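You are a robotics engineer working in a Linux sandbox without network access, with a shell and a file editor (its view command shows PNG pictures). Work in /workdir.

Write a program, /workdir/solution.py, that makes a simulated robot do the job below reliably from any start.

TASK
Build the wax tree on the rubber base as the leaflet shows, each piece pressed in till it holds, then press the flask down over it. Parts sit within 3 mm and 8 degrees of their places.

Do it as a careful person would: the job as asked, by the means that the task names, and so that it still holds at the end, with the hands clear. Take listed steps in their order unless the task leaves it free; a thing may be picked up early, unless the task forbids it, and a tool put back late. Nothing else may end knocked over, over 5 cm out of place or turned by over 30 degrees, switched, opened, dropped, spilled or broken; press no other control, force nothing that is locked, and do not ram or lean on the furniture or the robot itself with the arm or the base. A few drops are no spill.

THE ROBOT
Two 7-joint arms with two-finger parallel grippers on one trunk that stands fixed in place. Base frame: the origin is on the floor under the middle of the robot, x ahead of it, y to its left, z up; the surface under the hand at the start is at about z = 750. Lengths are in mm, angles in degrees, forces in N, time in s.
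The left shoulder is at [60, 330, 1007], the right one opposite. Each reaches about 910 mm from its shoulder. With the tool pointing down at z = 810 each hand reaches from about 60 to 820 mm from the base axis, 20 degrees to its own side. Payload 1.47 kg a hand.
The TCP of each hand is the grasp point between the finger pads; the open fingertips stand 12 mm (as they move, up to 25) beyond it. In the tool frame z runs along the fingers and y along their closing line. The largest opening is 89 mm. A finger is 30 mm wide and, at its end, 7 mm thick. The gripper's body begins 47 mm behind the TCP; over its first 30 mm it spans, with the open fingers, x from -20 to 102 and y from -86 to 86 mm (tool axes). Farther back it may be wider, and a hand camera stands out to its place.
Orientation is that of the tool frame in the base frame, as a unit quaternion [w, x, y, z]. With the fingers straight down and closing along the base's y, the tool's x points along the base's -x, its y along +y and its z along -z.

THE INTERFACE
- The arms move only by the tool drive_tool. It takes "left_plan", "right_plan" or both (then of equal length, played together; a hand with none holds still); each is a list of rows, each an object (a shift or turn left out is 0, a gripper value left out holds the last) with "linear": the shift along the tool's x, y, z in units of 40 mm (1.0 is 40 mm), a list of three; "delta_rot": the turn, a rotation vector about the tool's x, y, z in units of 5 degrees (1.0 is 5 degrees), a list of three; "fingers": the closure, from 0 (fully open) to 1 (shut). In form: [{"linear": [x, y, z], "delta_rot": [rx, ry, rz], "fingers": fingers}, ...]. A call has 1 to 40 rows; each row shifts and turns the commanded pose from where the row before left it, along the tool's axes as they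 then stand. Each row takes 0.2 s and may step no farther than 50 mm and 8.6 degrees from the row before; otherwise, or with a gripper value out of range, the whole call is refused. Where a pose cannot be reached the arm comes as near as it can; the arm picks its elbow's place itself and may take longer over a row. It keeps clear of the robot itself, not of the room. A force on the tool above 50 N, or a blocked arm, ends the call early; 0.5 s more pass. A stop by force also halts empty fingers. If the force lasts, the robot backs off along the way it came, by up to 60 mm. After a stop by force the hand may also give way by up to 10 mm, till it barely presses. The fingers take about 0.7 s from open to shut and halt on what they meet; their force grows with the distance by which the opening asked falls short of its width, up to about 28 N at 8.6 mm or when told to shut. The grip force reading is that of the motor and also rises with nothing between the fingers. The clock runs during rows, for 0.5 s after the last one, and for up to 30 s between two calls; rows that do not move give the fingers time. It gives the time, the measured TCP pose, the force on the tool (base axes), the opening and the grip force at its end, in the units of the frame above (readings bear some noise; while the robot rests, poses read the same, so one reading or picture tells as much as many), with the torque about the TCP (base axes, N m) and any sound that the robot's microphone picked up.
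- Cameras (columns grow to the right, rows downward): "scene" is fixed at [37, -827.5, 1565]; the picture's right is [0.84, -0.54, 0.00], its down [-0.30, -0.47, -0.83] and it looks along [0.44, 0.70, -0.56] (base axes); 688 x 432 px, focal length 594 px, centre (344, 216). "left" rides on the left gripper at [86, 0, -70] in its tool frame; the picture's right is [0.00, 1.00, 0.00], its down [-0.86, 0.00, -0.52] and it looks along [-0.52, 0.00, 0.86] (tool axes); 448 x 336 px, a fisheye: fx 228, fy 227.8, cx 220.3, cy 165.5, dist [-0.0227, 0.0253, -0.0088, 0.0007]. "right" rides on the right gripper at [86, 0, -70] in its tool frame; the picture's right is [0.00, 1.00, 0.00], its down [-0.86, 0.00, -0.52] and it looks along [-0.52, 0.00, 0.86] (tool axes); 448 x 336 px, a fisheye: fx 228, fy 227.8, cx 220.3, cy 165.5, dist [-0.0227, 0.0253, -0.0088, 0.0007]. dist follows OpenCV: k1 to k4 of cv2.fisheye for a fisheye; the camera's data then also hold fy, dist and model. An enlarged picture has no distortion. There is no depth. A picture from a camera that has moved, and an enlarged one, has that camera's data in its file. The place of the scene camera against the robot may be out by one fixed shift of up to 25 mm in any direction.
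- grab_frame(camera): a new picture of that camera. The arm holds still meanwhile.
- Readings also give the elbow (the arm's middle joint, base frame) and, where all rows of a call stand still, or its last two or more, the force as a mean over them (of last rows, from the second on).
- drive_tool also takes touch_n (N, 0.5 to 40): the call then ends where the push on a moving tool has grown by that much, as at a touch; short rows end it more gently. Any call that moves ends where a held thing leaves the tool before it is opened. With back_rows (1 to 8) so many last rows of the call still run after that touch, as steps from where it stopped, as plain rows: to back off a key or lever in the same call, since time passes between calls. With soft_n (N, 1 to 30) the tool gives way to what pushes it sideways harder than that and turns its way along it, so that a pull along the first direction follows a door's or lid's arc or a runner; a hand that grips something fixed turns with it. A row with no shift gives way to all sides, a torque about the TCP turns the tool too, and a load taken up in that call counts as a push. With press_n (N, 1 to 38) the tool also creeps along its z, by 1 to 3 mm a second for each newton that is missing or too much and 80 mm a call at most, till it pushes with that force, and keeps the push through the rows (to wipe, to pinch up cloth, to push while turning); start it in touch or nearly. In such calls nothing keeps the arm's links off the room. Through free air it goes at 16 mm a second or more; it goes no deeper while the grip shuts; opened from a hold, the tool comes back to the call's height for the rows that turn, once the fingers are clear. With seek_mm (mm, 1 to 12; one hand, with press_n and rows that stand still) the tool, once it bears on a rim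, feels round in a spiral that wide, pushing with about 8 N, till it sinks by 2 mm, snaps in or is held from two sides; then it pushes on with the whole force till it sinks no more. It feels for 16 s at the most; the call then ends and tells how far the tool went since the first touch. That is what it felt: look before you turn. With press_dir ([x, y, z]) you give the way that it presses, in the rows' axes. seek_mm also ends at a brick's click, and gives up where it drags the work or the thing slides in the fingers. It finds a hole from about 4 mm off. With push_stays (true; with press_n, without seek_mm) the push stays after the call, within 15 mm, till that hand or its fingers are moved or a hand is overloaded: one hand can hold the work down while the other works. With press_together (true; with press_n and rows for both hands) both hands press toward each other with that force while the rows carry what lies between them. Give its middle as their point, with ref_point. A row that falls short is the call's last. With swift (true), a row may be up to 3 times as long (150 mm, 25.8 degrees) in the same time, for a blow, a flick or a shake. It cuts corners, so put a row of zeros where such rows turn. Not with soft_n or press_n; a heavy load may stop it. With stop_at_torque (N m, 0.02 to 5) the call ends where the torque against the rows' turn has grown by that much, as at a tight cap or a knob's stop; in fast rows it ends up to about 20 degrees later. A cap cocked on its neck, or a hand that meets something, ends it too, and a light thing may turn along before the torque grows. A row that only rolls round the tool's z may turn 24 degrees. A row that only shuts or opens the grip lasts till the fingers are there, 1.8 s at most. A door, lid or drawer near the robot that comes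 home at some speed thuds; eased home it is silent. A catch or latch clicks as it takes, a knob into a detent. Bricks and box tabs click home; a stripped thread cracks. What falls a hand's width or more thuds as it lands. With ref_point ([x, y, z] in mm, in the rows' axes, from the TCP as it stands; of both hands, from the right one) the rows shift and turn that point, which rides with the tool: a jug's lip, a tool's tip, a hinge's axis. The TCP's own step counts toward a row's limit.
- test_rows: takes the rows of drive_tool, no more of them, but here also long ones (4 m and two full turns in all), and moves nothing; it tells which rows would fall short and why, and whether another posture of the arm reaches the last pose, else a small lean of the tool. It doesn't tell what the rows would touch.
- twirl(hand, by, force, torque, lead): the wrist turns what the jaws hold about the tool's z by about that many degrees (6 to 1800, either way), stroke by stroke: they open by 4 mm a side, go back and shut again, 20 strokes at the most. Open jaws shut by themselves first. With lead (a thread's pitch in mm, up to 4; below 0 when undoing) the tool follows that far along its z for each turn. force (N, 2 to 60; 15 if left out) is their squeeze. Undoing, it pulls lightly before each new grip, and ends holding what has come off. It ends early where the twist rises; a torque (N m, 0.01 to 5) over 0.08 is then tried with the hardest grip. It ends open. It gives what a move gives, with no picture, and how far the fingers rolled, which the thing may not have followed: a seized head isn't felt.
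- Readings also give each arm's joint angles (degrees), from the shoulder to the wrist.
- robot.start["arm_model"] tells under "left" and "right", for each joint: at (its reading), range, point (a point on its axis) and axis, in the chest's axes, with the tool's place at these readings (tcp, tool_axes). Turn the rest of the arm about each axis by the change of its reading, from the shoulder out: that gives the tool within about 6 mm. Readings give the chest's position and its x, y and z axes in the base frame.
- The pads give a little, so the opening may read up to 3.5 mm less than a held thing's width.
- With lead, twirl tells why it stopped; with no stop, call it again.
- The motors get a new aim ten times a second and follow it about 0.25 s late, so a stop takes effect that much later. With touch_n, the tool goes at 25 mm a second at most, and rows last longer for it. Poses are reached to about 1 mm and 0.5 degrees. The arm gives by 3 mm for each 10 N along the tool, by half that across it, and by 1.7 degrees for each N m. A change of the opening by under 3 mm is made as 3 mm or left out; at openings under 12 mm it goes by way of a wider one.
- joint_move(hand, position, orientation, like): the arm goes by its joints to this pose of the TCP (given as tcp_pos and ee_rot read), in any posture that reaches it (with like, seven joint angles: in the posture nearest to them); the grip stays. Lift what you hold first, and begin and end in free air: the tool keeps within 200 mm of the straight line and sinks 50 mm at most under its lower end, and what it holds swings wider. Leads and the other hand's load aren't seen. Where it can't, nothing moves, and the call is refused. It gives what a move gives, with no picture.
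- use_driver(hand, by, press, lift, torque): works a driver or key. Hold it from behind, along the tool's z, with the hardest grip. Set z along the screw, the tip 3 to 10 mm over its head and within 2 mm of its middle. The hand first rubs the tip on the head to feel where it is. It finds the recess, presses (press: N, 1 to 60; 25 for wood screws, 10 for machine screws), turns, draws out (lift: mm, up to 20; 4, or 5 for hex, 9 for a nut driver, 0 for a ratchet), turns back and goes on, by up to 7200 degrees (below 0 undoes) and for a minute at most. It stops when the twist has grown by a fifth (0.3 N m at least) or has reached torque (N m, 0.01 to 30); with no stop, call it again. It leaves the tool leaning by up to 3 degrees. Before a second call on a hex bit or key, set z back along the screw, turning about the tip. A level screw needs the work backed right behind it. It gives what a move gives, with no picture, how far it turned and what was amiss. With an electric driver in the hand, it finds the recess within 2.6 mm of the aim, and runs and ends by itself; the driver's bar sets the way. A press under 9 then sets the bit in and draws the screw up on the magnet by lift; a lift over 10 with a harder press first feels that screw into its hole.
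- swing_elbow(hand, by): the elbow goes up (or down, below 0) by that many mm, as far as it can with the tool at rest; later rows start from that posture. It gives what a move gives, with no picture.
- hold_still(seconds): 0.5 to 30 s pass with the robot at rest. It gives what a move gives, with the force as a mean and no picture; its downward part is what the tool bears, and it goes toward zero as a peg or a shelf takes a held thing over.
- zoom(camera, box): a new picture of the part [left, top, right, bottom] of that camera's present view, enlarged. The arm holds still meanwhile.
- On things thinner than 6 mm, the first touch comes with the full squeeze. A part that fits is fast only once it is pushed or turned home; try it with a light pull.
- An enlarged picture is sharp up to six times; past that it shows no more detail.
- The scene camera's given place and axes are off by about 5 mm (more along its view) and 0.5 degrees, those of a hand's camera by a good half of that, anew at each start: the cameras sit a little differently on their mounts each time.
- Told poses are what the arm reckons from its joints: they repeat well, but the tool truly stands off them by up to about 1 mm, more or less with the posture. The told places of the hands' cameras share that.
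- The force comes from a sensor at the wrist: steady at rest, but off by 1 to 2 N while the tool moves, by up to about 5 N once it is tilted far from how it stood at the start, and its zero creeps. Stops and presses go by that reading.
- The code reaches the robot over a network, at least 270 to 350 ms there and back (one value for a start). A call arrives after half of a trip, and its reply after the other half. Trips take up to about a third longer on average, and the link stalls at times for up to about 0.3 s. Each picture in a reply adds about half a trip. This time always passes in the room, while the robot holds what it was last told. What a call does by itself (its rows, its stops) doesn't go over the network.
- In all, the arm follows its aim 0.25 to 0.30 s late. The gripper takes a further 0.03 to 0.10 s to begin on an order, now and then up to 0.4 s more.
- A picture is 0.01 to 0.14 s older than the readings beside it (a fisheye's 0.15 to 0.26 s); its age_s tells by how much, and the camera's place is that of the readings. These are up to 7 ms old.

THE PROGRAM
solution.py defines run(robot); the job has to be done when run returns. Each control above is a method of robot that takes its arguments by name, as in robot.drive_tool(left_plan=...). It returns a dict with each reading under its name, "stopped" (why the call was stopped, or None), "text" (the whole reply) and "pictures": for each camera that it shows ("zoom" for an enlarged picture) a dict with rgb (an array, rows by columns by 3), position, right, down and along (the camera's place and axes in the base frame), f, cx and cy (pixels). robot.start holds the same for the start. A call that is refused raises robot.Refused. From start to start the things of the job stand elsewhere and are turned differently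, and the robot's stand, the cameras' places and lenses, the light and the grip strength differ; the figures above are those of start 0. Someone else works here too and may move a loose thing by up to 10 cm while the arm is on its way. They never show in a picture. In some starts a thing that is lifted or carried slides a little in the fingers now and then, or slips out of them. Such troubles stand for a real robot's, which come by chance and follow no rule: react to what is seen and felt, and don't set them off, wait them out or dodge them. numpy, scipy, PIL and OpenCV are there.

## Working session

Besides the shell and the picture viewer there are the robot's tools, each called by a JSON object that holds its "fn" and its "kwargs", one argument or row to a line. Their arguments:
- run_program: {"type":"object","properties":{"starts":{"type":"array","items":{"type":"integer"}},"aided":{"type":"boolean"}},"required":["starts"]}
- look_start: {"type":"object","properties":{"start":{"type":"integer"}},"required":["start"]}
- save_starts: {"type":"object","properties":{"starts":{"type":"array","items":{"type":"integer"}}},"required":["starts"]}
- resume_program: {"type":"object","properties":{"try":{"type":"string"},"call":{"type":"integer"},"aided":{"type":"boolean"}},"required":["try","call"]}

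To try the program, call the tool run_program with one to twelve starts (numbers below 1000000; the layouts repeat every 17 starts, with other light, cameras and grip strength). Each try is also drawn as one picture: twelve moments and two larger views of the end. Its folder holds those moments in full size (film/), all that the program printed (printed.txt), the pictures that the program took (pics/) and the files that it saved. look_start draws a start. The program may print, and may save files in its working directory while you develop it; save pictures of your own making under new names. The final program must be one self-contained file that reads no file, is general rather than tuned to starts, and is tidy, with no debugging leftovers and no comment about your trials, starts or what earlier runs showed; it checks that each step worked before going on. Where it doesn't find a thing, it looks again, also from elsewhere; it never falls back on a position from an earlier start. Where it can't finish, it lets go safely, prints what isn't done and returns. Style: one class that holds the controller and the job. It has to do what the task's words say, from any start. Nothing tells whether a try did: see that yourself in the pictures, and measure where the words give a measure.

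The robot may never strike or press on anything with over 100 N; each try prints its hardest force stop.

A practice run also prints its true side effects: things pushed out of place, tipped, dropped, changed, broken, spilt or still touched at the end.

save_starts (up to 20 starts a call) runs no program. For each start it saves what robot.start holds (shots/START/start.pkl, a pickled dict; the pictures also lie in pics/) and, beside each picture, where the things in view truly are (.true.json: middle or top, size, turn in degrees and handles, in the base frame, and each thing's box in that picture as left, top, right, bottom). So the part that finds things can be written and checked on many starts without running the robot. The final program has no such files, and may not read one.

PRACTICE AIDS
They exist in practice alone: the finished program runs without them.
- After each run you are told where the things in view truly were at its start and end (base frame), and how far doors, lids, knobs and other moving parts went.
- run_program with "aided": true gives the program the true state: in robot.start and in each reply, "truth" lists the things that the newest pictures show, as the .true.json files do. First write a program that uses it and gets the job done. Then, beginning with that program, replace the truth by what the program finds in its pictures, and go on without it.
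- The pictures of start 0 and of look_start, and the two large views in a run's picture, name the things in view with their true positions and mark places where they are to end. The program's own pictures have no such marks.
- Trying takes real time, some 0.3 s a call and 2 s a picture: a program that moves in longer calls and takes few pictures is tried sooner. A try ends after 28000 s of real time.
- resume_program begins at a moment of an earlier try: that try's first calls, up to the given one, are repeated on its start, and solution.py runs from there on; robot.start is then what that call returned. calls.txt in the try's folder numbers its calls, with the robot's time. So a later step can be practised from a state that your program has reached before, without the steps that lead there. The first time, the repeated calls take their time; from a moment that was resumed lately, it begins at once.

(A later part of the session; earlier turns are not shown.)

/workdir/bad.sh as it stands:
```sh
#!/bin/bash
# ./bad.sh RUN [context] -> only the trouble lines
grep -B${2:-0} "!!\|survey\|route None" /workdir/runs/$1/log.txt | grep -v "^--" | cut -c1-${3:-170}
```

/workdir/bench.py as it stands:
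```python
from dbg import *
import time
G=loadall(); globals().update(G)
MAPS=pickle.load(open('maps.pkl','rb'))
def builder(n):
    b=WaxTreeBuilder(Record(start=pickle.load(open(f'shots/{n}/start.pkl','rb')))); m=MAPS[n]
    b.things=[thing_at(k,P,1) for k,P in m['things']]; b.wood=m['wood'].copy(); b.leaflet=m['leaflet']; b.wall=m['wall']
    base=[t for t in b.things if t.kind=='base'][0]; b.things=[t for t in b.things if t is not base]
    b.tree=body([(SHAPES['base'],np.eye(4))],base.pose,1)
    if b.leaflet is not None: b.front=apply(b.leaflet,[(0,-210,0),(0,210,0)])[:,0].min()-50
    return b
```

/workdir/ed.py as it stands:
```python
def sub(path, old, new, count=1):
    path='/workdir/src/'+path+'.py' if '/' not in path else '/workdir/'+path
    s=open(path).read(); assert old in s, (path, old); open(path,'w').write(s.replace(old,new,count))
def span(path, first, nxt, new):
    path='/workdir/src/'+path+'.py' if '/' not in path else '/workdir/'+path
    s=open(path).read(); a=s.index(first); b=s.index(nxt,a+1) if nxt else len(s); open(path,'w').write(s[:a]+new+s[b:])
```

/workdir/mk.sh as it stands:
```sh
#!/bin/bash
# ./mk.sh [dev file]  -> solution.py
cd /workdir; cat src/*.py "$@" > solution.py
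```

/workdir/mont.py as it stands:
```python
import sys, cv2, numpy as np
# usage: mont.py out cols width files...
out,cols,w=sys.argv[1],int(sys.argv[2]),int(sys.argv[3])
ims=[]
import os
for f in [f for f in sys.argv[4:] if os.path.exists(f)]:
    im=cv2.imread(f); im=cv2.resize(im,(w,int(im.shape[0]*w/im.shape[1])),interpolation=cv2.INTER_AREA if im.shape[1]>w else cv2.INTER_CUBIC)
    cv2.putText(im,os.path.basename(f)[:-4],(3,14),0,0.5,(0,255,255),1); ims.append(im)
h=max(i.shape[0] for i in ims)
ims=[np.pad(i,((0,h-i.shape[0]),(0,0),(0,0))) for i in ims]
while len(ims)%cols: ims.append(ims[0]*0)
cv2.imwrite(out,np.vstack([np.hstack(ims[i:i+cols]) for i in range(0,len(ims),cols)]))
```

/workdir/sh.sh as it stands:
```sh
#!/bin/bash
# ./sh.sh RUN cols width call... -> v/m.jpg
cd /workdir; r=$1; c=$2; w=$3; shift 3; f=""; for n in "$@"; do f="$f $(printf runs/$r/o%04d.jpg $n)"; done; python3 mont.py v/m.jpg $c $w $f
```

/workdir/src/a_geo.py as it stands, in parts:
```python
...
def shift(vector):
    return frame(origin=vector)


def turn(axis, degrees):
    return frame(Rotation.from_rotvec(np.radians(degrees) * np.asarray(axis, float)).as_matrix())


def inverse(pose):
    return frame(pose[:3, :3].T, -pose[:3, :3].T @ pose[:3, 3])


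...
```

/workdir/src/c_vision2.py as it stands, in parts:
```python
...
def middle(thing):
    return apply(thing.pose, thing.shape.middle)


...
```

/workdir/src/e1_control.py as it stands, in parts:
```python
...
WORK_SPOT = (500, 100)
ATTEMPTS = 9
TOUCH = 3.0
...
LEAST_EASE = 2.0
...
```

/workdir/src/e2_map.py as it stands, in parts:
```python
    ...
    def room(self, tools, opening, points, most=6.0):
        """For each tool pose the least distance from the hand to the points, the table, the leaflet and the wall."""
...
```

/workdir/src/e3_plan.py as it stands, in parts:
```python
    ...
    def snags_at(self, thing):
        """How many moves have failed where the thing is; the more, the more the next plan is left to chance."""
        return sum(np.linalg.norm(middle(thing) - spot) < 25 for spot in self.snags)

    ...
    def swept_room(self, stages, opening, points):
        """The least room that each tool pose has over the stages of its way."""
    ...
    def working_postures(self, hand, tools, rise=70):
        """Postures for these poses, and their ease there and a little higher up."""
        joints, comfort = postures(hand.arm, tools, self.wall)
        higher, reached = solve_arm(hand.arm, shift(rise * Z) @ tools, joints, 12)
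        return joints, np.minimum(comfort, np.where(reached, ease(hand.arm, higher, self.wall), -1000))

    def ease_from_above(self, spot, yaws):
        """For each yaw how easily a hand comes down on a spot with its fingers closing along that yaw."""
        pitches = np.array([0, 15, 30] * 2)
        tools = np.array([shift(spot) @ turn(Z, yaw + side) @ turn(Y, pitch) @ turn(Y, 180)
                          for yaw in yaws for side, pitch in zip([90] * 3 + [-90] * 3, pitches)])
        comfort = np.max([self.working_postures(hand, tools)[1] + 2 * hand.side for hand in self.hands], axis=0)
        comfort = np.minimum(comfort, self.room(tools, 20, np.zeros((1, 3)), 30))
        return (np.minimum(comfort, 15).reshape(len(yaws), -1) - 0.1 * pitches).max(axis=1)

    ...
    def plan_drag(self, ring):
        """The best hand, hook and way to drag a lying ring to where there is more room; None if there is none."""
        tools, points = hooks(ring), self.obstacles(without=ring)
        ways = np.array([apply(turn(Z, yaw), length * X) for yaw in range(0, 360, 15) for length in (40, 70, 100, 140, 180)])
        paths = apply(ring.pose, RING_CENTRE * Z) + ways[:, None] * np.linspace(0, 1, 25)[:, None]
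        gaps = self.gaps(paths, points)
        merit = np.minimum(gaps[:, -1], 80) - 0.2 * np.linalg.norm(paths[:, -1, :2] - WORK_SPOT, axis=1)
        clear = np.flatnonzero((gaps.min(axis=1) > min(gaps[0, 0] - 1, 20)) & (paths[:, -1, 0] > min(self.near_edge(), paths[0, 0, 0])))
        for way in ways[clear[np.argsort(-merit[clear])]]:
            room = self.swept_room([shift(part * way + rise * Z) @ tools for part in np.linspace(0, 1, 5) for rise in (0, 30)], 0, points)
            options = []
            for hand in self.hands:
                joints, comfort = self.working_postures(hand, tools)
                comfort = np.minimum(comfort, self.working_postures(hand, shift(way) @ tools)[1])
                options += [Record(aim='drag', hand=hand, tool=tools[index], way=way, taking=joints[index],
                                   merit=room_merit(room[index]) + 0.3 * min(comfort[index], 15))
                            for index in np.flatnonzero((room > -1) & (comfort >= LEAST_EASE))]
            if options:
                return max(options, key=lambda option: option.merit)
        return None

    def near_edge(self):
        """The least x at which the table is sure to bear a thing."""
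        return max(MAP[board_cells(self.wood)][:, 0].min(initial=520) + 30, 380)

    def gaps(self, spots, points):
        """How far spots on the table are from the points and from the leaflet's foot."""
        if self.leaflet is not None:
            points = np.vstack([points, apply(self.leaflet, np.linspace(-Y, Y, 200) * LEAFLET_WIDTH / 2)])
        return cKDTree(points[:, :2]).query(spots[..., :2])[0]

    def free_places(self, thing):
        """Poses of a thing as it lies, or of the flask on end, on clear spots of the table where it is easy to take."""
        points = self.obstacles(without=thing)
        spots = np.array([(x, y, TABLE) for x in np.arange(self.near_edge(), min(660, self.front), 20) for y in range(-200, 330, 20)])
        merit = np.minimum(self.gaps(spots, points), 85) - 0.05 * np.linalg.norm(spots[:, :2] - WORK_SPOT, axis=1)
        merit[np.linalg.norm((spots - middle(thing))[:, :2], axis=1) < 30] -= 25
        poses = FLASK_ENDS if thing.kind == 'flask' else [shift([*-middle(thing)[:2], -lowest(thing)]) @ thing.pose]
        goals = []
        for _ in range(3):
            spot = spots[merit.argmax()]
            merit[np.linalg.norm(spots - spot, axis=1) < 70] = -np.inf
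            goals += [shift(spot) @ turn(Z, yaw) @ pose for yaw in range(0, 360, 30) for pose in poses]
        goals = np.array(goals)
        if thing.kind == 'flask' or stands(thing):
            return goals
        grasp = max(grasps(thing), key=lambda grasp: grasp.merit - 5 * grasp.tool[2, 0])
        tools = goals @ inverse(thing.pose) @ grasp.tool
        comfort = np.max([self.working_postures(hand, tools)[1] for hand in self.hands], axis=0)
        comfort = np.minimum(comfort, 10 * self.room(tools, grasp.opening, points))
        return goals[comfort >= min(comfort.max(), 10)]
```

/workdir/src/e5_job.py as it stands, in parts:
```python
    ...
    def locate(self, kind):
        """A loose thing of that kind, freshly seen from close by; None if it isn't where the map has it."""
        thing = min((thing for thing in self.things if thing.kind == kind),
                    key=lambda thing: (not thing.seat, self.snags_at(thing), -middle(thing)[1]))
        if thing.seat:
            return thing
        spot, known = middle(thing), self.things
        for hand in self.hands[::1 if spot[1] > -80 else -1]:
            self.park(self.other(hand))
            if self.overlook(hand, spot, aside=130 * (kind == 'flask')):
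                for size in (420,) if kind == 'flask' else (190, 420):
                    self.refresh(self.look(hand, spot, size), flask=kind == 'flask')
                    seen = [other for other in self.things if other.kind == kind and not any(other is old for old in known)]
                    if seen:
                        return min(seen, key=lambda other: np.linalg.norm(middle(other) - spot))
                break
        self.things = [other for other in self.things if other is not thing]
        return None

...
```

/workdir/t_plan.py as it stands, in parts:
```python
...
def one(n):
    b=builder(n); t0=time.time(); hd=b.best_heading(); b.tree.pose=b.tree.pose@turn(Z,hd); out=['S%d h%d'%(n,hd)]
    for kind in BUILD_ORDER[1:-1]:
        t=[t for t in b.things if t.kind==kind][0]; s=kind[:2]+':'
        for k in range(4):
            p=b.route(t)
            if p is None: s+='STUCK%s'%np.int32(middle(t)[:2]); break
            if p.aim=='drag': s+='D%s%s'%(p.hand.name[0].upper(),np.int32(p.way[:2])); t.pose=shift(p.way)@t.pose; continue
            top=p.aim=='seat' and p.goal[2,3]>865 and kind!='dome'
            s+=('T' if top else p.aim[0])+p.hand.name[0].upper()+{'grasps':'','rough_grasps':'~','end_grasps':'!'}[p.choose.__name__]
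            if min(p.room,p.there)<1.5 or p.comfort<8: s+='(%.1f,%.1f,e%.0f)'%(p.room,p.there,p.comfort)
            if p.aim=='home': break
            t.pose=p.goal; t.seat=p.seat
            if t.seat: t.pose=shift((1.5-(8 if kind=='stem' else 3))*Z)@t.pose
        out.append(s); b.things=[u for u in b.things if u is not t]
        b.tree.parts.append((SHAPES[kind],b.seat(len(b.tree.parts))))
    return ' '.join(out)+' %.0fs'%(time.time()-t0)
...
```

View /workdir/v/m.jpg

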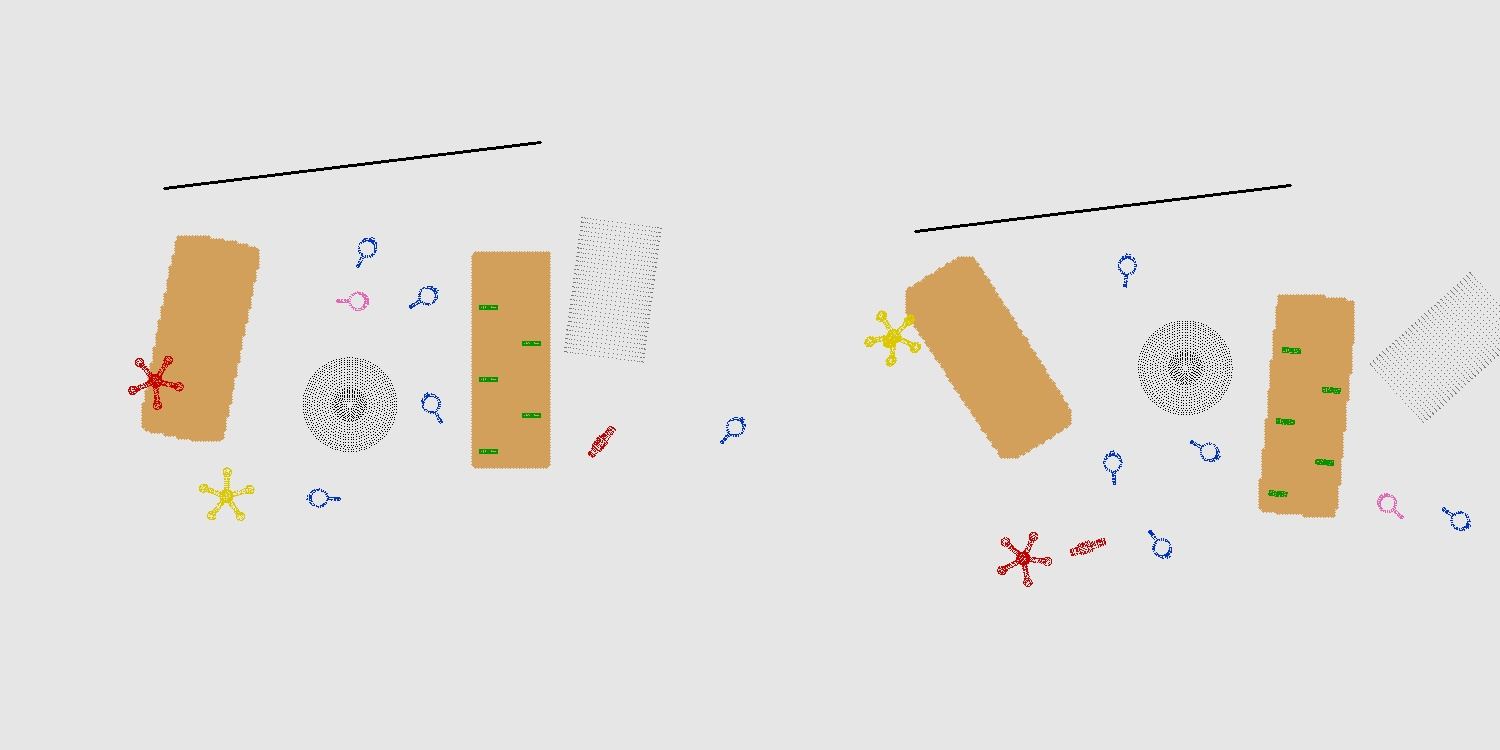

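```bash
cd /workdir && export OMP_NUM_THREADS=1 OPENBLAS_NUM_THREADS=1; python3 - <<'E'
from ed import *
span('e3_plan','        merit = np.minimum(gaps[:, -1], 80)','            room = self.swept_room([shift(part','''        clear = (gaps.min(axis=1) > min(gaps[0, 0] - 1, 20)) & (paths[:, -1, 0] > min(self.near_edge(), paths[0, 0, 0]))
        ways, ends = ways[clear], paths[clear, -1]
        merit = [np.mean(self.ease_of_taking(shift(end + 20 * Z) @ DOWNWARD, 28, points) > LEAST_EASE)
                 - np.linalg.norm(end[:2] - WORK_SPOT) / 500 - np.linalg.norm(way) / 1000 for way, end in zip(ways, ends)]
        for way in ways[np.argsort(merit)[::-1]]:
''')
span('e3_plan','        tools = goals @ inverse(thing.pose) @ grasp.tool',None,'''        comfort = self.ease_of_taking(goals @ inverse(thing.pose) @ grasp.tool, grasp.opening, points)
        return goals[comfort >= min(comfort.max(), 10)]
''')
sub('e3_plan','''    def ease_from_above''','''    def ease_of_taking(self, tools, opening, points):
        """For each tool pose how easily one of the hands gets there."""
        comfort = np.max([self.working_postures(hand, tools)[1] for hand in self.hands], axis=0)
        return np.minimum(comfort, 10 * self.room(tools, opening, points))

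    def ease_from_above''')
sub('e1_control','ATTEMPTS = 9','''DOWNWARD = np.array([turn(Z, yaw) @ turn(X, 180) for yaw in range(0, 360, 45)])
ATTEMPTS = 9''')
sub('e5_job','self.snags_at(thing), -middle(thing)[1]))','self.snags_at(thing), np.linalg.norm(middle(thing)[:2] - WORK_SPOT)))')
sub('./t_plan.py',"t=[t for t in b.things if t.kind==kind][0]","t=min([t for t in b.things if t.kind==kind],key=lambda t:np.linalg.norm(middle(t)[:2]-WORK_SPOT))")
E
./mk.sh dev/harness.py; (python3 t_plan.py > plan_out.txt 2>&1 &)
```

```text
(no output)
```

{"fn": "run_program", "kwargs": {
  "starts": [17,18,19,22]
}}

```text
start 17: the program ran to its end; ended at 2619 s after 1364 calls; force stops 0; side effects: none; picture: runs/025_start17/film.png
truly, at the start (base frame, mm): rubber sprue base middle [449.0, 167.0, 762.0], turned -129.0 degrees; wax stem middle [558.0, 143.0, 756.0], turned -123.0 degrees; red wax tier middle [628.0, 395.0, 792.0], turned -129.0 degrees; wax band middle [435.0, 24.0, 772.0], turned -90.0 degrees; wax band middle [475.0, -24.0, 772.0], turned -90.0 degrees; wax band middle [515.0, 24.0, 772.0], turned -90.0 degrees; wax band middle [555.0, -24.0, 772.0], turned -90.0 degrees; wax band middle [595.0, 24.0, 772.0], turned -90.0 degrees; yellow wax tier middle [668.0, 202.0, 773.0], turned -43.0 degrees; wax signet middle [691.0, 111.0, 753.0], turned -30.0 degrees; wax signet middle [378.0, 341.0, 753.0], turned 105.0 degrees; wax signet middle [695.0, 44.0, 753.0], turned 95.0 degrees; wax signet middle [397.0, -51.0, 753.0], turned -148.0 degrees; wax signet middle [577.0, 215.0, 753.0], turned 152.0 degrees; wax dome middle [511.0, -55.0, 754.0], turned -112.0 degrees; perforated flask middle [614.0, -151.0, 794.0], turned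 53.0 degrees
truly, at the end (base frame, mm): rubber sprue base middle [454.0, 165.0, 762.0], turned -128.0 degrees; wax stem middle [454.0, 165.0, 778.0], turned -83.0 degrees; red wax tier middle [457.0, 165.0, 816.0], turned -89.0 degrees; wax band middle [481.0, 165.0, 811.0], turned 91.0 degrees; wax band middle [463.0, 139.0, 811.0], turned -91.0 degrees; wax band middle [432.0, 180.0, 811.0], turned -90.0 degrees; wax band middle [433.0, 149.0, 811.0], turned 89.0 degrees; wax band middle [462.0, 191.0, 811.0], turned -86.0 degrees; yellow wax tier middle [457.0, 165.0, 857.0], turned -89.0 degrees; wax signet middle [463.0, 139.0, 859.0], turned 88.0 degrees; wax signet middle [433.0, 149.0, 859.0], turned 91.0 degrees; wax signet middle [432.0, 180.0, 859.0], turned 91.0 degrees; wax signet middle [462.0, 190.0, 859.0], turned -87.0 degrees; wax signet middle [481.0, 165.0, 859.0], turned -92.0 degrees; wax dome middle [454.0, 165.0, 890.0], turned 91.0 degrees; perforated flask middle [606.0, 140.0, 825.0], turned 178.0 degrees
Not done; still to be put in: flask

start 18: the program ran to its end; ended at 2223 s after 1137 calls; force stops 0; side effects: none; picture: runs/025_start18/film.png
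truly, at the start (base frame, mm): rubber sprue base middle [613.0, 169.0, 762.0], turned -175.0 degrees; wax stem middle [457.0, 143.0, 756.0], turned 16.0 degrees; red wax tier middle [544.0, 441.0, 785.0], turned -12.0 degrees; wax band middle [485.0, 24.0, 772.0], turned -90.0 degrees; wax band middle [525.0, -24.0, 772.0], turned -90.0 degrees; wax band middle [565.0, 24.0, 772.0], turned -90.0 degrees; wax band middle [605.0, -24.0, 772.0], turned -90.0 degrees; wax band middle [645.0, 24.0, 772.0], turned -90.0 degrees; yellow wax tier middle [691.0, 422.0, 773.0], turned -85.0 degrees; wax signet middle [542.0, -68.0, 753.0], turned 125.0 degrees; wax signet middle [420.0, 0.0, 753.0], turned 148.0 degrees; wax signet middle [622.0, 81.0, 753.0], turned -172.0 degrees; wax signet middle [501.0, -143.0, 753.0], turned -3.0 degrees; wax signet middle [595.0, -178.0, 753.0], turned 14.0 degrees; wax dome middle [510.0, 146.0, 754.0], turned -5.0 degrees; perforated flask middle [674.0, -183.0, 794.0], turned -179.0 degrees
truly, at the end (base frame, mm): rubber sprue base middle [620.0, 165.0, 762.0], turned -175.0 degrees; wax stem middle [620.0, 165.0, 778.0], turned -109.0 degrees; red wax tier middle [622.0, 168.0, 816.0], turned -23.0 degrees; wax band middle [647.0, 163.0, 811.0], turned -95.0 degrees; wax band middle [626.0, 139.0, 811.0], turned 83.0 degrees; wax band middle [631.0, 190.0, 811.0], turned -92.0 degrees; wax band middle [600.0, 183.0, 811.0], turned 86.0 degrees; wax band middle [597.0, 151.0, 811.0], turned 83.0 degrees; yellow wax tier middle [623.0, 165.0, 857.0], turned -95.0 degrees; wax signet middle [626.0, 139.0, 859.0], turned 84.0 degrees; wax signet middle [647.0, 163.0, 859.0], turned 86.0 degrees; wax signet middle [631.0,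 190.0, 859.0], turned -93.0 degrees; wax signet middle [600.0, 183.0, 859.0], turned 86.0 degrees; wax signet middle [597.0, 151.0, 859.0], turned 85.0 degrees; wax dome middle [620.0, 165.0, 890.0], turned 85.0 degrees; perforated flask middle [497.0, 240.0, 825.0], turned 176.0 degrees
Not done; still to be put in: flask

start 19: the program ran to its end; ended at 1371 s after 739 calls; force stops 0; side effects: none; picture: runs/025_start19/film.png
truly, at the start (base frame, mm): rubber sprue base middle [749.0, 255.0, 762.0], turned 171.0 degrees; wax stem middle [608.0, 224.0, 756.0], turned -63.0 degrees; red wax tier middle [565.0, 505.0, 778.0], turned -116.0 degrees; wax band middle [535.0, 124.0, 772.0], turned -90.0 degrees; wax band middle [575.0, 76.0, 772.0], turned -90.0 degrees; wax band middle [615.0, 124.0, 772.0], turned -90.0 degrees; wax band middle [655.0, 76.0, 772.0], turned -90.0 degrees; wax band middle [695.0, 124.0, 772.0], turned -90.0 degrees; yellow wax tier middle [621.0, 399.0, 787.0], turned 151.0 degrees; wax signet middle [613.0, -10.0, 753.0], turned -133.0 degrees; wax signet middle [538.0, 268.0, 753.0], turned 53.0 degrees; wax signet middle [486.0, 72.0, 753.0], turned 125.0 degrees; wax signet middle [493.0, -12.0, 753.0], turned -159.0 degrees; wax signet middle [563.0, 200.0, 753.0], turned 164.0 degrees; wax dome middle [552.0, -29.0, 754.0], turned 12.0 degrees; perforated flask middle [819.0, -90.0, 794.0], turned -133.0 degrees
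truly, at the end (base frame, mm): rubber sprue base middle [753.0, 257.0, 762.0], turned 171.0 degrees; wax stem middle [753.0, 257.0, 778.0], turned 102.0 degrees; red wax tier middle [754.0, 256.0, 816.0], turned -132.0 degrees; wax band middle [776.0, 271.0, 811.0], turned 119.0 degrees; wax band middle [747.0, 284.0, 811.0], turned -56.0 degrees; wax band middle [772.0, 239.0, 811.0], turned -61.0 degrees; wax band middle [741.0, 233.0, 811.0], turned 117.0 degrees; wax band middle [726.0, 260.0, 811.0], turned -60.0 degrees; yellow wax tier middle [754.0, 256.0, 857.0], turned -132.0 degrees; wax signet middle [613.0, -12.0, 753.0], turned -133.0 degrees; wax signet middle [538.0, 268.0, 753.0], turned 53.0 degrees; wax signet middle [471.0, 125.0, 753.0], turned 113.0 degrees; wax signet middle [493.0, -12.0, 753.0], turned -159.0 degrees; wax signet middle [563.0, 200.0, 753.0], turned 164.0 degrees; wax dome middle [552.0, -29.0, 754.0], turned 12.0 degrees; perforated flask middle [819.0, -90.0, 794.0], turned -133.0 degrees

start 22: the program ran to its end; ended at 1138 s after 625 calls; force stops 0; side effects: none; picture: runs/025_start22/film.png
truly, at the start (base frame, mm): rubber sprue base middle [688.0, 179.0, 762.0], turned -13.0 degrees; wax stem middle [570.0, 157.0, 756.0], turned -30.0 degrees; red wax tier middle [750.0, 386.0, 784.0], turned 158.0 degrees; wax band middle [485.0, 24.0, 772.0], turned -90.0 degrees; wax band middle [525.0, -24.0, 772.0], turned -90.0 degrees; wax band middle [565.0, 24.0, 772.0], turned -90.0 degrees; wax band middle [605.0, -24.0, 772.0], turned -90.0 degrees; wax band middle [645.0, 24.0, 772.0], turned -90.0 degrees; yellow wax tier middle [477.0, 169.0, 773.0], turned 70.0 degrees; wax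 signet middle [691.0, -189.0, 753.0], turned 60.0 degrees; wax signet middle [445.0, -105.0, 753.0], turned 2.0 degrees; wax signet middle [563.0, 228.0, 753.0], turned 152.0 degrees; wax signet middle [715.0, 67.0, 753.0], turned -72.0 degrees; wax signet middle [563.0, 100.0, 753.0], turned 72.0 degrees; wax dome middle [480.0, 82.0, 754.0], turned 12.0 degrees; perforated flask middle [560.0, -142.0, 794.0], turned -167.0 degrees
truly, at the end (base frame, mm): rubber sprue base middle [691.0, 180.0, 762.0], turned -12.0 degrees; wax stem middle [691.0, 180.0, 778.0], turned -107.0 degrees; red wax tier middle [689.0, 178.0, 816.0], turned 132.0 degrees; wax band middle [671.0, 162.0, 811.0], turned -88.0 degrees; wax band middle [697.0, 206.0, 811.0], turned 97.0 degrees; wax band middle [718.0, 182.0, 811.0], turned -84.0 degrees; wax band middle [702.0, 155.0, 811.0], turned -85.0 degrees; wax band middle [668.0, 193.0, 811.0], turned 97.0 degrees; yellow wax tier middle [689.0, 181.0, 857.0], turned 60.0 degrees; wax signet middle [691.0, -189.0, 753.0], turned 60.0 degrees; wax signet middle [445.0, -105.0, 753.0], turned 2.0 degrees; wax signet middle [563.0, 228.0, 753.0], turned 152.0 degrees; wax signet middle [715.0, 67.0, 753.0], turned -72.0 degrees; wax signet middle [718.0, 182.0, 860.0], turned 93.0 degrees; wax dome middle [480.0, 82.0, 754.0], turned 12.0 degrees; perforated flask middle [560.0, -142.0, 794.0], turned -167.0 degrees
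```

```bash
cd /workdir; cat plan_out.txt | sed 's/ re:hL ba:hL(3.5,1.3,e25) ba:hL ba:hL ba:hL ba:hL ye:hL//; s/([^)]*)//g'; for s in 17 18; do echo == $s; ./bad.sh 025_start$s | awk -F'[][ ]' '$2<1130' | head -40; done
```

```text
S0 h0 st:sLhL si:sLhL si:sLhL si:sLhL si:tL~sRhL si:sLhL do:DL[-49 -49]sLhL 99s
S1 h0 st:sLhL si:tL~sLhL si:sLhL si:sLhL si:sLhL si:DL[-98  98]sLhL do:sLhL 109s
S2 h30 st:sLhL si:sLhL si:sLhL si:sLhL si:sLhL si:sLhL do:sLhL 52s
S3 h0 st:sLhL si:TLhL si:sLhL si:sLhL si:tL~sLhL si:sRhL do:tL~sLhL 60s
S4 h0 st:sLhL si:sLhL si:sLhL si:sLhL si:DL[-86  49]sLhL si:sRhL do:sLhL 68s
S5 h0 st:sLhL si:sRhL si:sLhL si:sRhL si:sLhL si:sRhL do:sLhL 53s
S6 h0 st:sLhL si:sLhL si:sLhL si:sLhL si:DL[-34 -20]sLhL si:sRhL do:sLhL 102s
S7 h0 st:tL~sLhL si:DL[  70 -121]sRhL si:sLhL si:sLhL si:tL~sRhL si:sLhL do:sLhL 116s
S8 h0 st:sLhL si:sRhL si:sLhL si:DR[-38 -10]sRhL si:sRhL si:sRhL do:sLhL 190s
S9 h0 st:tL~sLhL si:sLhL si:sLhL si:sRhL si:tL~sRhL si:DL[-28 -28]sRhL do:DR[173  46]sRhL 245s
S10 h20 st:tL~sLhL re:hL ba:hL ba:hL ba:hL ba:hL ba:sL~hL ye:hL si:sLhL si:sLhL si:TLhL si:sRhL si:DR[-89 155]sRhL do:DL[-127  127]sLhL 196s
S11 h0 st:tLsLhL si:TLhL si:sLhL si:sRhL si:sLhL si:sLhL do:sLhL 125s
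S12 h0 st:sLhL si:sRhL si:TLhL si:sLhL si:sLhL si:sLhL do:sLhL 72s
S13 h0 st:tL~sLhL si:sRhL si:tL~sLhL si:sRhL si:sLhL si:sRhL do:sLhL 79s
S14 h0 st:sLhL si:sRhL si:sLhL si:DL[ 96 -25]sRhL si:sLhL si:sRhL do:sLhL 69s
S15 h0 st:tL!sLhL re:hL ba:hL ba:hL ba:hL ba:hL ba:hL ye:hR si:sLhL si:sLhL si:sLhL si:tL~sLhL si:sLhL do:tL~sLhL 115s
S16 h0 st:sLhL si:sRhL si:sLhL si:sLhL si:sLhL si:sLhL do:sLhL 66s
== 17
[38 56] survey None missing 0 wall 584 front 701 (59s)
[168 293]   sits !! False l [478.  161.9 840. ] o6.0 F[-1.   0.9  4. ] tip[27.  -0.7 51.2] (0s)
[168 293]  insert !! False l [478.  161.9 840. ] o6.0 F[-1.   0.9  4. ] (20s)
[173 306] move !! False l [477.8 162.1 863.6] o6.0 F[-0.3  0.   0. ] (32s)
[193 345]  pick !! False l [601.3  88.  790.8] o27.6 F[-0.3 -0.1  0. ] (4s)
[193 345] move !! False l [601.3  88.  790.8] o27.6 F[-0.3 -0.1  0. ] (4s)
[258 466]  insert !! False l [461.1 193.3 859.8] o6.0 F[-0.2  0.3  0.5] (20s)
[283 522]  insert !! False l [462.5 195.9 850.3] o6.0 F[-0.3  0.2  0.2] (65s)
[296 553]  insert !! False l [461.9 195.2 861. ] o6.0 F[-0.4  0.2  0.2] (16s)
[315 596]  insert !! False l [462.9 195.  850.7] o6.0 F[-0.2  0.1  0.4] (50s)
[317 604] move !! False l [463.5 195.1 875.9] o6.0 F[-0.4  0.2  0.2] (183s)
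[462 869]  insert !! False l [432.8 189.8 850.6] o6.0 F[-0.1  0.   0.4] (62s)
[475 901]  insert !! False l [431.2 191.  855.5] o6.0 F[-0.4 -0.2  0.4] (19s)
[491 940]  insert !! False l [434.1 189.5 853.6] o6.0 F[-0.4 -0.2  0.5] (30s)
[504 971]  insert !! False l [432.3 194.1 855.6] o6.0 F[-0.4 -0.2  0.4] (16s)
[506 978] move !! False l [432.6 194.9 879.7] o6.0 F[-0.4 -0.2  0.3] (157s)
[507 980]   !! REFUSED joint_move it found no way there; nothing moved
[507 980]   !! REFUSED joint_move it found no way there; nothing moved
[508 982]   !! REFUSED joint_move it found no way there; nothing moved
[509 984]   !! REFUSED joint_move it found no way there; nothing moved
[509 984]  set_down !! False l [ 470.    96.6 1010.1] o6.0 F[-0.3 -0.1  0.7] (3s)
[509 984]   !! REFUSED joint_move it found no way there; nothing moved
[509 984]   !! REFUSED joint_move it found no way there; nothing moved
[509 984]   !! REFUSED joint_move it found no way there; nothing moved
[509 984]   !! REFUSED joint_move it found no way there; nothing moved
[509 984]  set_down !! False l [ 470.    96.6 1010.1] o6.0 F[-0.3 -0.1  0.7] (1s)
[517 1001]  !! REFUSED joint_move it found no way there; nothing moved
[609 1165]   sits !! False l [429.3 154.2 840.5] o6.0 F[-1.3  0.1  4.8] tip[-21.  -13.5  57.6] (0s)
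[609 1165]  insert !! False l [429.3 154.2 840.5] o6.0 F[-1.3  0.1  4.8] (28s)
[656 1261]   !! stopped drive_tool stopped in row 6 (left hand): the held thing left the tool; the commanded pose is now the measured one
[656 1261]  insert !! False l [627.3 207.9 977.4] o0.0 F[-0.7  0.1 -0.7] (1s)
[658 1264]  lift !! False l [ 627.1  206.7 1002.2] o0.0 F[-0.6 -0.1  0.2] (1s)
[658 1264] move !! False l [ 627.1  206.7 1002.2] o0.0 F[-0.6 -0.1  0.2] (9s)
== 18
[38 55] survey None missing 0 wall 588 front 739 (57s)
[77 134]  insert !! False l [625.5 188.9 796.4] o12.7 F[ 0.8 -0.3  0.5] (15s)
[954 1847] survey None missing 0 wall 588 front 739 (23s)
[990 1911] survey None missing 0 wall 588 front 739 (23s)
[1010 1964]  insert !! False l [ 661.1  161.9 1080.3] o5.6 F[ 0.3 -1.3 -4.5] (5s)
[1033 2012]  insert !! False l [662.3 162.3 929.7] o5.2 F[-0.4 -1.  -4.9] (14s)
[1056 2062]  insert !! False l [662.7 160.9 929. ] o5.2 F[-0.3 -1.3 -4.7] (15s)
[1077 2109]  insert !! False l [663.2 162.7 968.6] o5.2 F[-0.2 -0.5 -4.5] (12s)
[1079 2112] move !! False l [663.7 162.9 993.5] o5.2 F[-0.3 -0.7 -4.6] (105s)
[1126 2192] survey None missing 0 wall 588 front 739 (25s)
```

```bash
cd /workdir && grep -n "=== part 15" runs/025_start18/log.txt | head -3; awk '/=== part 15/{f=1} f' runs/025_start18/log.txt | cut -c1-180 | head -90
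```

```text
516:[887 1732] === part 15 flask
529:[916 1788] === part 15 flask
532:[954 1847] === part 15 flask
[887 1732] === part 15 flask
[893 1743] locate  flask [ 674.2 -183.   794.5] tilt 90 s0.69 m0.50 (5s)
[893 1743] route  flask table None grasps right room 6.0 6.0 ease 17 z[-0. -0. -1.] take[-18  63   0  72  77 100 132] put[ 80  33 -40  89  23  65 124] (1s)
[900 1758]   fit sight_thing | m1.28 n0 -0.8 1.6 -0.3 -0.1 0.4 -0.0
[902 1761]   fit sight_thing | m1.34 n0 0.9 1.2 -0.3 0.1 0.2 -0.0
[904 1765]  pick True r [ 671.  -262.   836.1] o5.6 F[-0.7 -1.4 -1.3] (6s)
[906 1768]   fit examine | m1.11 n0 -0.2 0.1 0.9 0.5 0.7 -1.7
[906 1768]  lift True r [ 671.  -260.6  862.2] o5.6 F[-0.7 -0.9 -4.7] (2s)
[912 1778]   fit examine | m1.38 n0 -0.4 -0.1 0.7 -0.7 0.5 -2.1
[914 1784]    touch row 14
[914 1784]   lower True r [451.3 120.2 902.2] o5.6 F[ 0.  -0.4 -2.3] tip[-120.6  -58.7  147.9] (1s)
[916 1788]  set_down True r [451.4 120.4 932.2] o12.7 F[ 0.2 -0.5  0.5] (7s)
[916 1788] move True r [451.4 120.4 932.2] o12.7 F[ 0.2 -0.5  0.5] (15s)
[916 1788] === part 15 flask
[923 1800] locate None  (5s)
[954 1847] survey None missing 0 wall 588 front 739 (23s)
[954 1847] === part 15 flask
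[959 1864] locate None  (5s)
[990 1911] survey None missing 0 wall 588 front 739 (23s)
[990 1911] === part 15 flask
[994 1926] locate  flask [493.9 120.8 825. ] tilt 0 s0.43 m0.62 (5s)
[994 1926] route  flask home 15 grasps left room 6.0 6.0 ease 19 z[ 0. -0. -1.] take[ 23  13   0 111   0  55 113] put[15 33  0 80  0 66 99] (11s)
[999 1947]   fit sight_thing | m1.58 n0 -2.1 -0.3 -0.3 0.4 0.2 1.7
[1001 1950]   fit sight_thing | m1.54 n0 0.4 -0.4 -0.6 -0.1 -0.2 -0.1
[1003 1954]  pick True l [535.1 120.6 902.8] o5.6 F[-0.3 -1.5 -1.1] (7s)
[1005 1956]   fit examine | m1.42 n0 -0.2 0.1 1.7 -0.5 -0.2 -0.4
[1005 1956]  lift True l [534.5 121.3 927.2] o5.6 F[ 0.1 -1.1 -4.7] (2s)
[1008 1961]   fit tree_stays | m0.82 n984 -1.6 1.4 0.1 0.1 0.1 0.1
[1009 1964]   watch None parked eye [-202.4 -536.8  320.9] (0s)
[1010 1964]   fit sight_up | m0.34 n68 0.5 0.2 -0.0 0.0 0.0 0.0 | m1.36 n0 0.2 0.1 -0.3 -0.1 -0.2 0.2
[1010 1964]  insert !! False l [ 661.1  161.9 1080.3] o5.6 F[ 0.3 -1.3 -4.5] (5s)
[1012 1968]   fit examine | m1.44 n0 0.3 0.3 -0.2 0.1 -0.0 -0.3
[1012 1968]  lift True l [ 658.8  161.9 1104.1] o5.6 F[ 0.1 -1.2 -4.7] (2s)
[1019 1980]  search_tree True  (10s)
[1025 1996]   fit tree_stays | m0.83 n961 -1.4 0.8 0.1 0.1 0.1 0.0
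[1026 2000]   watch None parked eye [-202.2 -537.7  321.7] (0s)
[1027 2000]   fit sight_up | m0.49 n73 0.3 0.5 -0.0 -0.0 -0.0 0.2 | m1.35 n0 0.0 0.1 0.1 -0.1 -0.2 0.4
[1029 2004]   fit sight_up | m0.80 n56 1.0 0.5 -0.0 0.0 0.0 -0.1 | m1.50 n0 -0.3 -0.3 0.0 -0.2 0.0 0.1
[1031 2009]   fit sight_up | m0.42 n151 -1.0 -1.9 0.1 0.0 -0.0 0.1 | m1.46 n0 -0.2 -0.1 -1.0 -0.3 -0.0 0.2
[1033 2012]   fit sight_up | m0.27 n748 0.1 -0.3 0.2 0.1 0.1 -0.2 | m1.26 n0 0.6 0.2 -0.1 0.1 -0.1 -0.9
[1033 2012]  insert !! False l [662.3 162.3 929.7] o5.2 F[-0.4 -1.  -4.9] (14s)
[1035 2016]   fit examine | m1.58 n0 -0.1 0.0 -0.2 -0.0 0.2 -0.4
[1035 2016]  lift True l [663.  162.  955.4] o5.2 F[-0.2 -1.1 -4.4] (2s)
[1042 2029]  search_tree True  (12s)
[1048 2045]   fit tree_stays | m0.84 n1013 -1.5 0.4 0.1 0.1 0.1 -0.1
[1049 2048]   watch None parked eye [-201.8 -536.3  320.9] (0s)
[1050 2048]   fit sight_up | m0.41 n76 0.4 0.4 -0.0 0.0 -0.0 0.1 | m1.34 n0 -0.1 0.1 -0.6 -0.3 -0.2 0.9
[1052 2053]   fit sight_up | m0.91 n56 0.8 0.5 -0.0 0.0 -0.0 -0.1 | m1.47 n0 0.1 0.0 -0.8 -0.2 -0.1 -0.1
[1054 2058]   fit sight_up | m0.44 n150 -1.2 -2.1 0.1 0.0 -0.0 0.1 | m1.47 n0 0.3 -0.2 -1.0 -0.3 0.0 -0.5
[1056 2062]   fit sight_up | m0.26 n792 0.1 0.2 0.1 0.1 0.1 -0.2 | m1.31 n0 -0.1 0.3 -0.0 0.1 0.0 0.0
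[1056 2062]  insert !! False l [662.7 160.9 929. ] o5.2 F[-0.3 -1.3 -4.7] (15s)
[1058 2065]   fit examine | m1.59 n0 0.1 0.1 -0.8 -0.1 0.2 -0.5
[1058 2065]  lift True l [662.7 161.  954.1] o5.2 F[-0.5 -1.  -4.9] (2s)
[1065 2080]  search_tree True  (12s)
[1071 2096]   fit tree_stays | m0.84 n1007 -1.5 0.6 0.1 0.1 0.1 -0.2
[1072 2100]   watch None parked eye [-202.5 -536.4  320.7] (0s)
[1073 2100]   fit sight_up | m0.51 n78 0.5 0.1 -0.0 0.0 0.0 -0.1 | m1.32 n0 0.0 0.2 -0.5 -0.3 -0.3 0.9
[1075 2104]   fit sight_up | m0.73 n56 0.9 1.1 -0.0 -0.0 0.0 -0.1 | m1.49 n0 0.5 0.1 -1.2 -0.2 -0.1 -0.2
[1077 2109]   fit sight_up | m0.31 n185 -0.1 -0.3 0.0 0.0 -0.0 -0.3 | m1.49 n0 0.2 -0.1 -1.0 -0.3 0.1 -0.4
[1077 2109]  insert !! False l [663.2 162.7 968.6] o5.2 F[-0.2 -0.5 -4.5] (12s)
[1079 2112]   fit examine | m1.56 n0 0.0 0.1 -0.6 -0.2 -0.0 0.0
[1079 2112]  lift True l [663.7 162.9 993.5] o5.2 F[-0.3 -0.7 -4.6] (2s)
[1079 2112] move !! False l [663.7 162.9 993.5] o5.2 F[-0.3 -0.7 -4.6] (105s)
[1083 2119]   fit examine | m1.43 n0 -0.0 0.1 -1.1 -0.2 0.0 0.6
[1085 2126]    touch row 14
[1085 2126]   lower True l [540.2 239.1 902.7] o5.2 F[-0.7 -0.4 -4.1] tip[-130.8   57.2   -0. ] (1s)
[1087 2129]  set_down True l [539.8 239.3 933.1] o12.7 F[-0.1 -0.5 -1.3] (7s)
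[1087 2129] recover None l [539.8 239.3 933.1] o12.7 F[-0.1 -0.5 -1.3] (7s)
[1087 2129] === part 15 flask
[1093 2137] locate None  (4s)
[1126 2192] survey None missing 0 wall 588 front 739 (25s)
[1126 2192] === part 15 flask
[1132 2211] locate None  (6s)
[1137 2223] END
```

```bash
cd /workdir && ./sh.sh 025_start18 3 600 1008 1010 1027 1029 1031 1033; ls runs/025_start18/pics | tail -5; cat pic.py
```

```text
977_zoom.png
988_zoom.json
988_zoom.png
995_zoom.json
995_zoom.png
import sys,glob
def pic(run,call):
    """file number of the zoom taken at that call"""
    calls=[l.split() for l in open(f'/workdir/runs/{run}/calls.txt')]
    zs=[int(c[0]) for c in calls if c[-1]=='zoom']; fs=sorted(glob.glob(f'/workdir/runs/{run}/pics/*_zoom.png'),key=lambda f:int(f.split('/')[-1].split('_')[0]))
    k=max(i for i,z in enumerate(zs) if z<=call); return fs[k]
if __name__=='__main__': print(*[pic(sys.argv[1],int(c)) for c in sys.argv[2:]])
```

View /workdir/v/m.jpg

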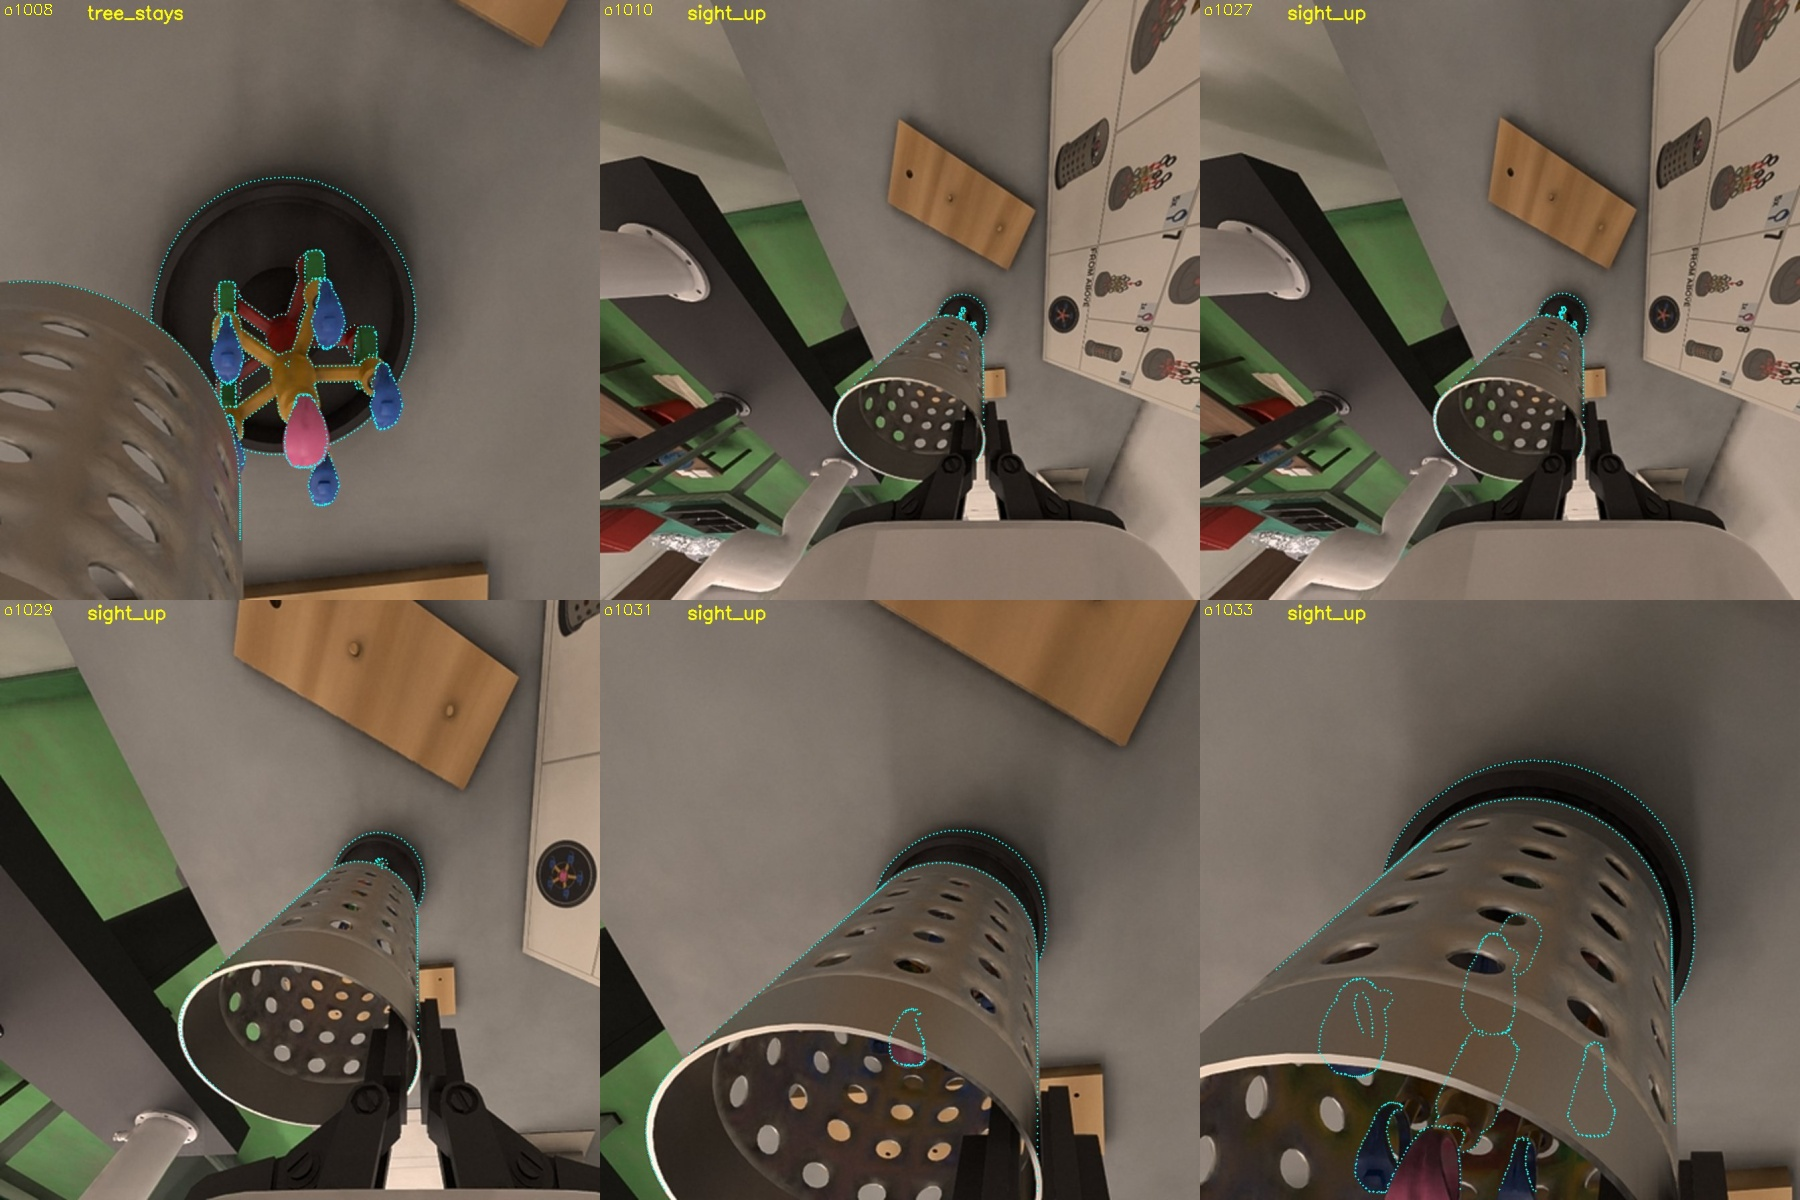

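```bash
cd /workdir && python3 mont.py v/m.jpg 3 500 $(python3 pic.py 025_start18 923 959 994 1093 1132 893); cat replay.py
```

```text
from dbg import *
import glob, json, os
G=loadall(); globals().update(G)
np.set_printoptions(precision=2,suppress=True,linewidth=160)
def state(run,n=None):
    f=f'runs/{run}/state_{n}.pkl' if n else sorted(glob.glob(f'runs/{run}/state_*.pkl'),key=os.path.getmtime)[0]
    b=object.__new__(WaxTreeBuilder); vars(b).update(pickle.load(open(f,'rb'))); return b
def view_of(run,num,hand,opening=88.8):
    f=f'runs/{run}/pics/{num:03d}_zoom'; p=json.load(open(f+'.json')); p['rgb']=cv2.imread(f+'.png')[:,:,::-1].copy()
    told=frame(Rotation.from_matrix(np.c_[p['right'],p['down'],p['along']]).as_matrix(),p['position'])
    v=make_view(p,told@hand.mount,hand.balance); v.tool=told@inverse(CAMERA); screen_off(v,hand_screens(v.tool,opening,7)); return v
```

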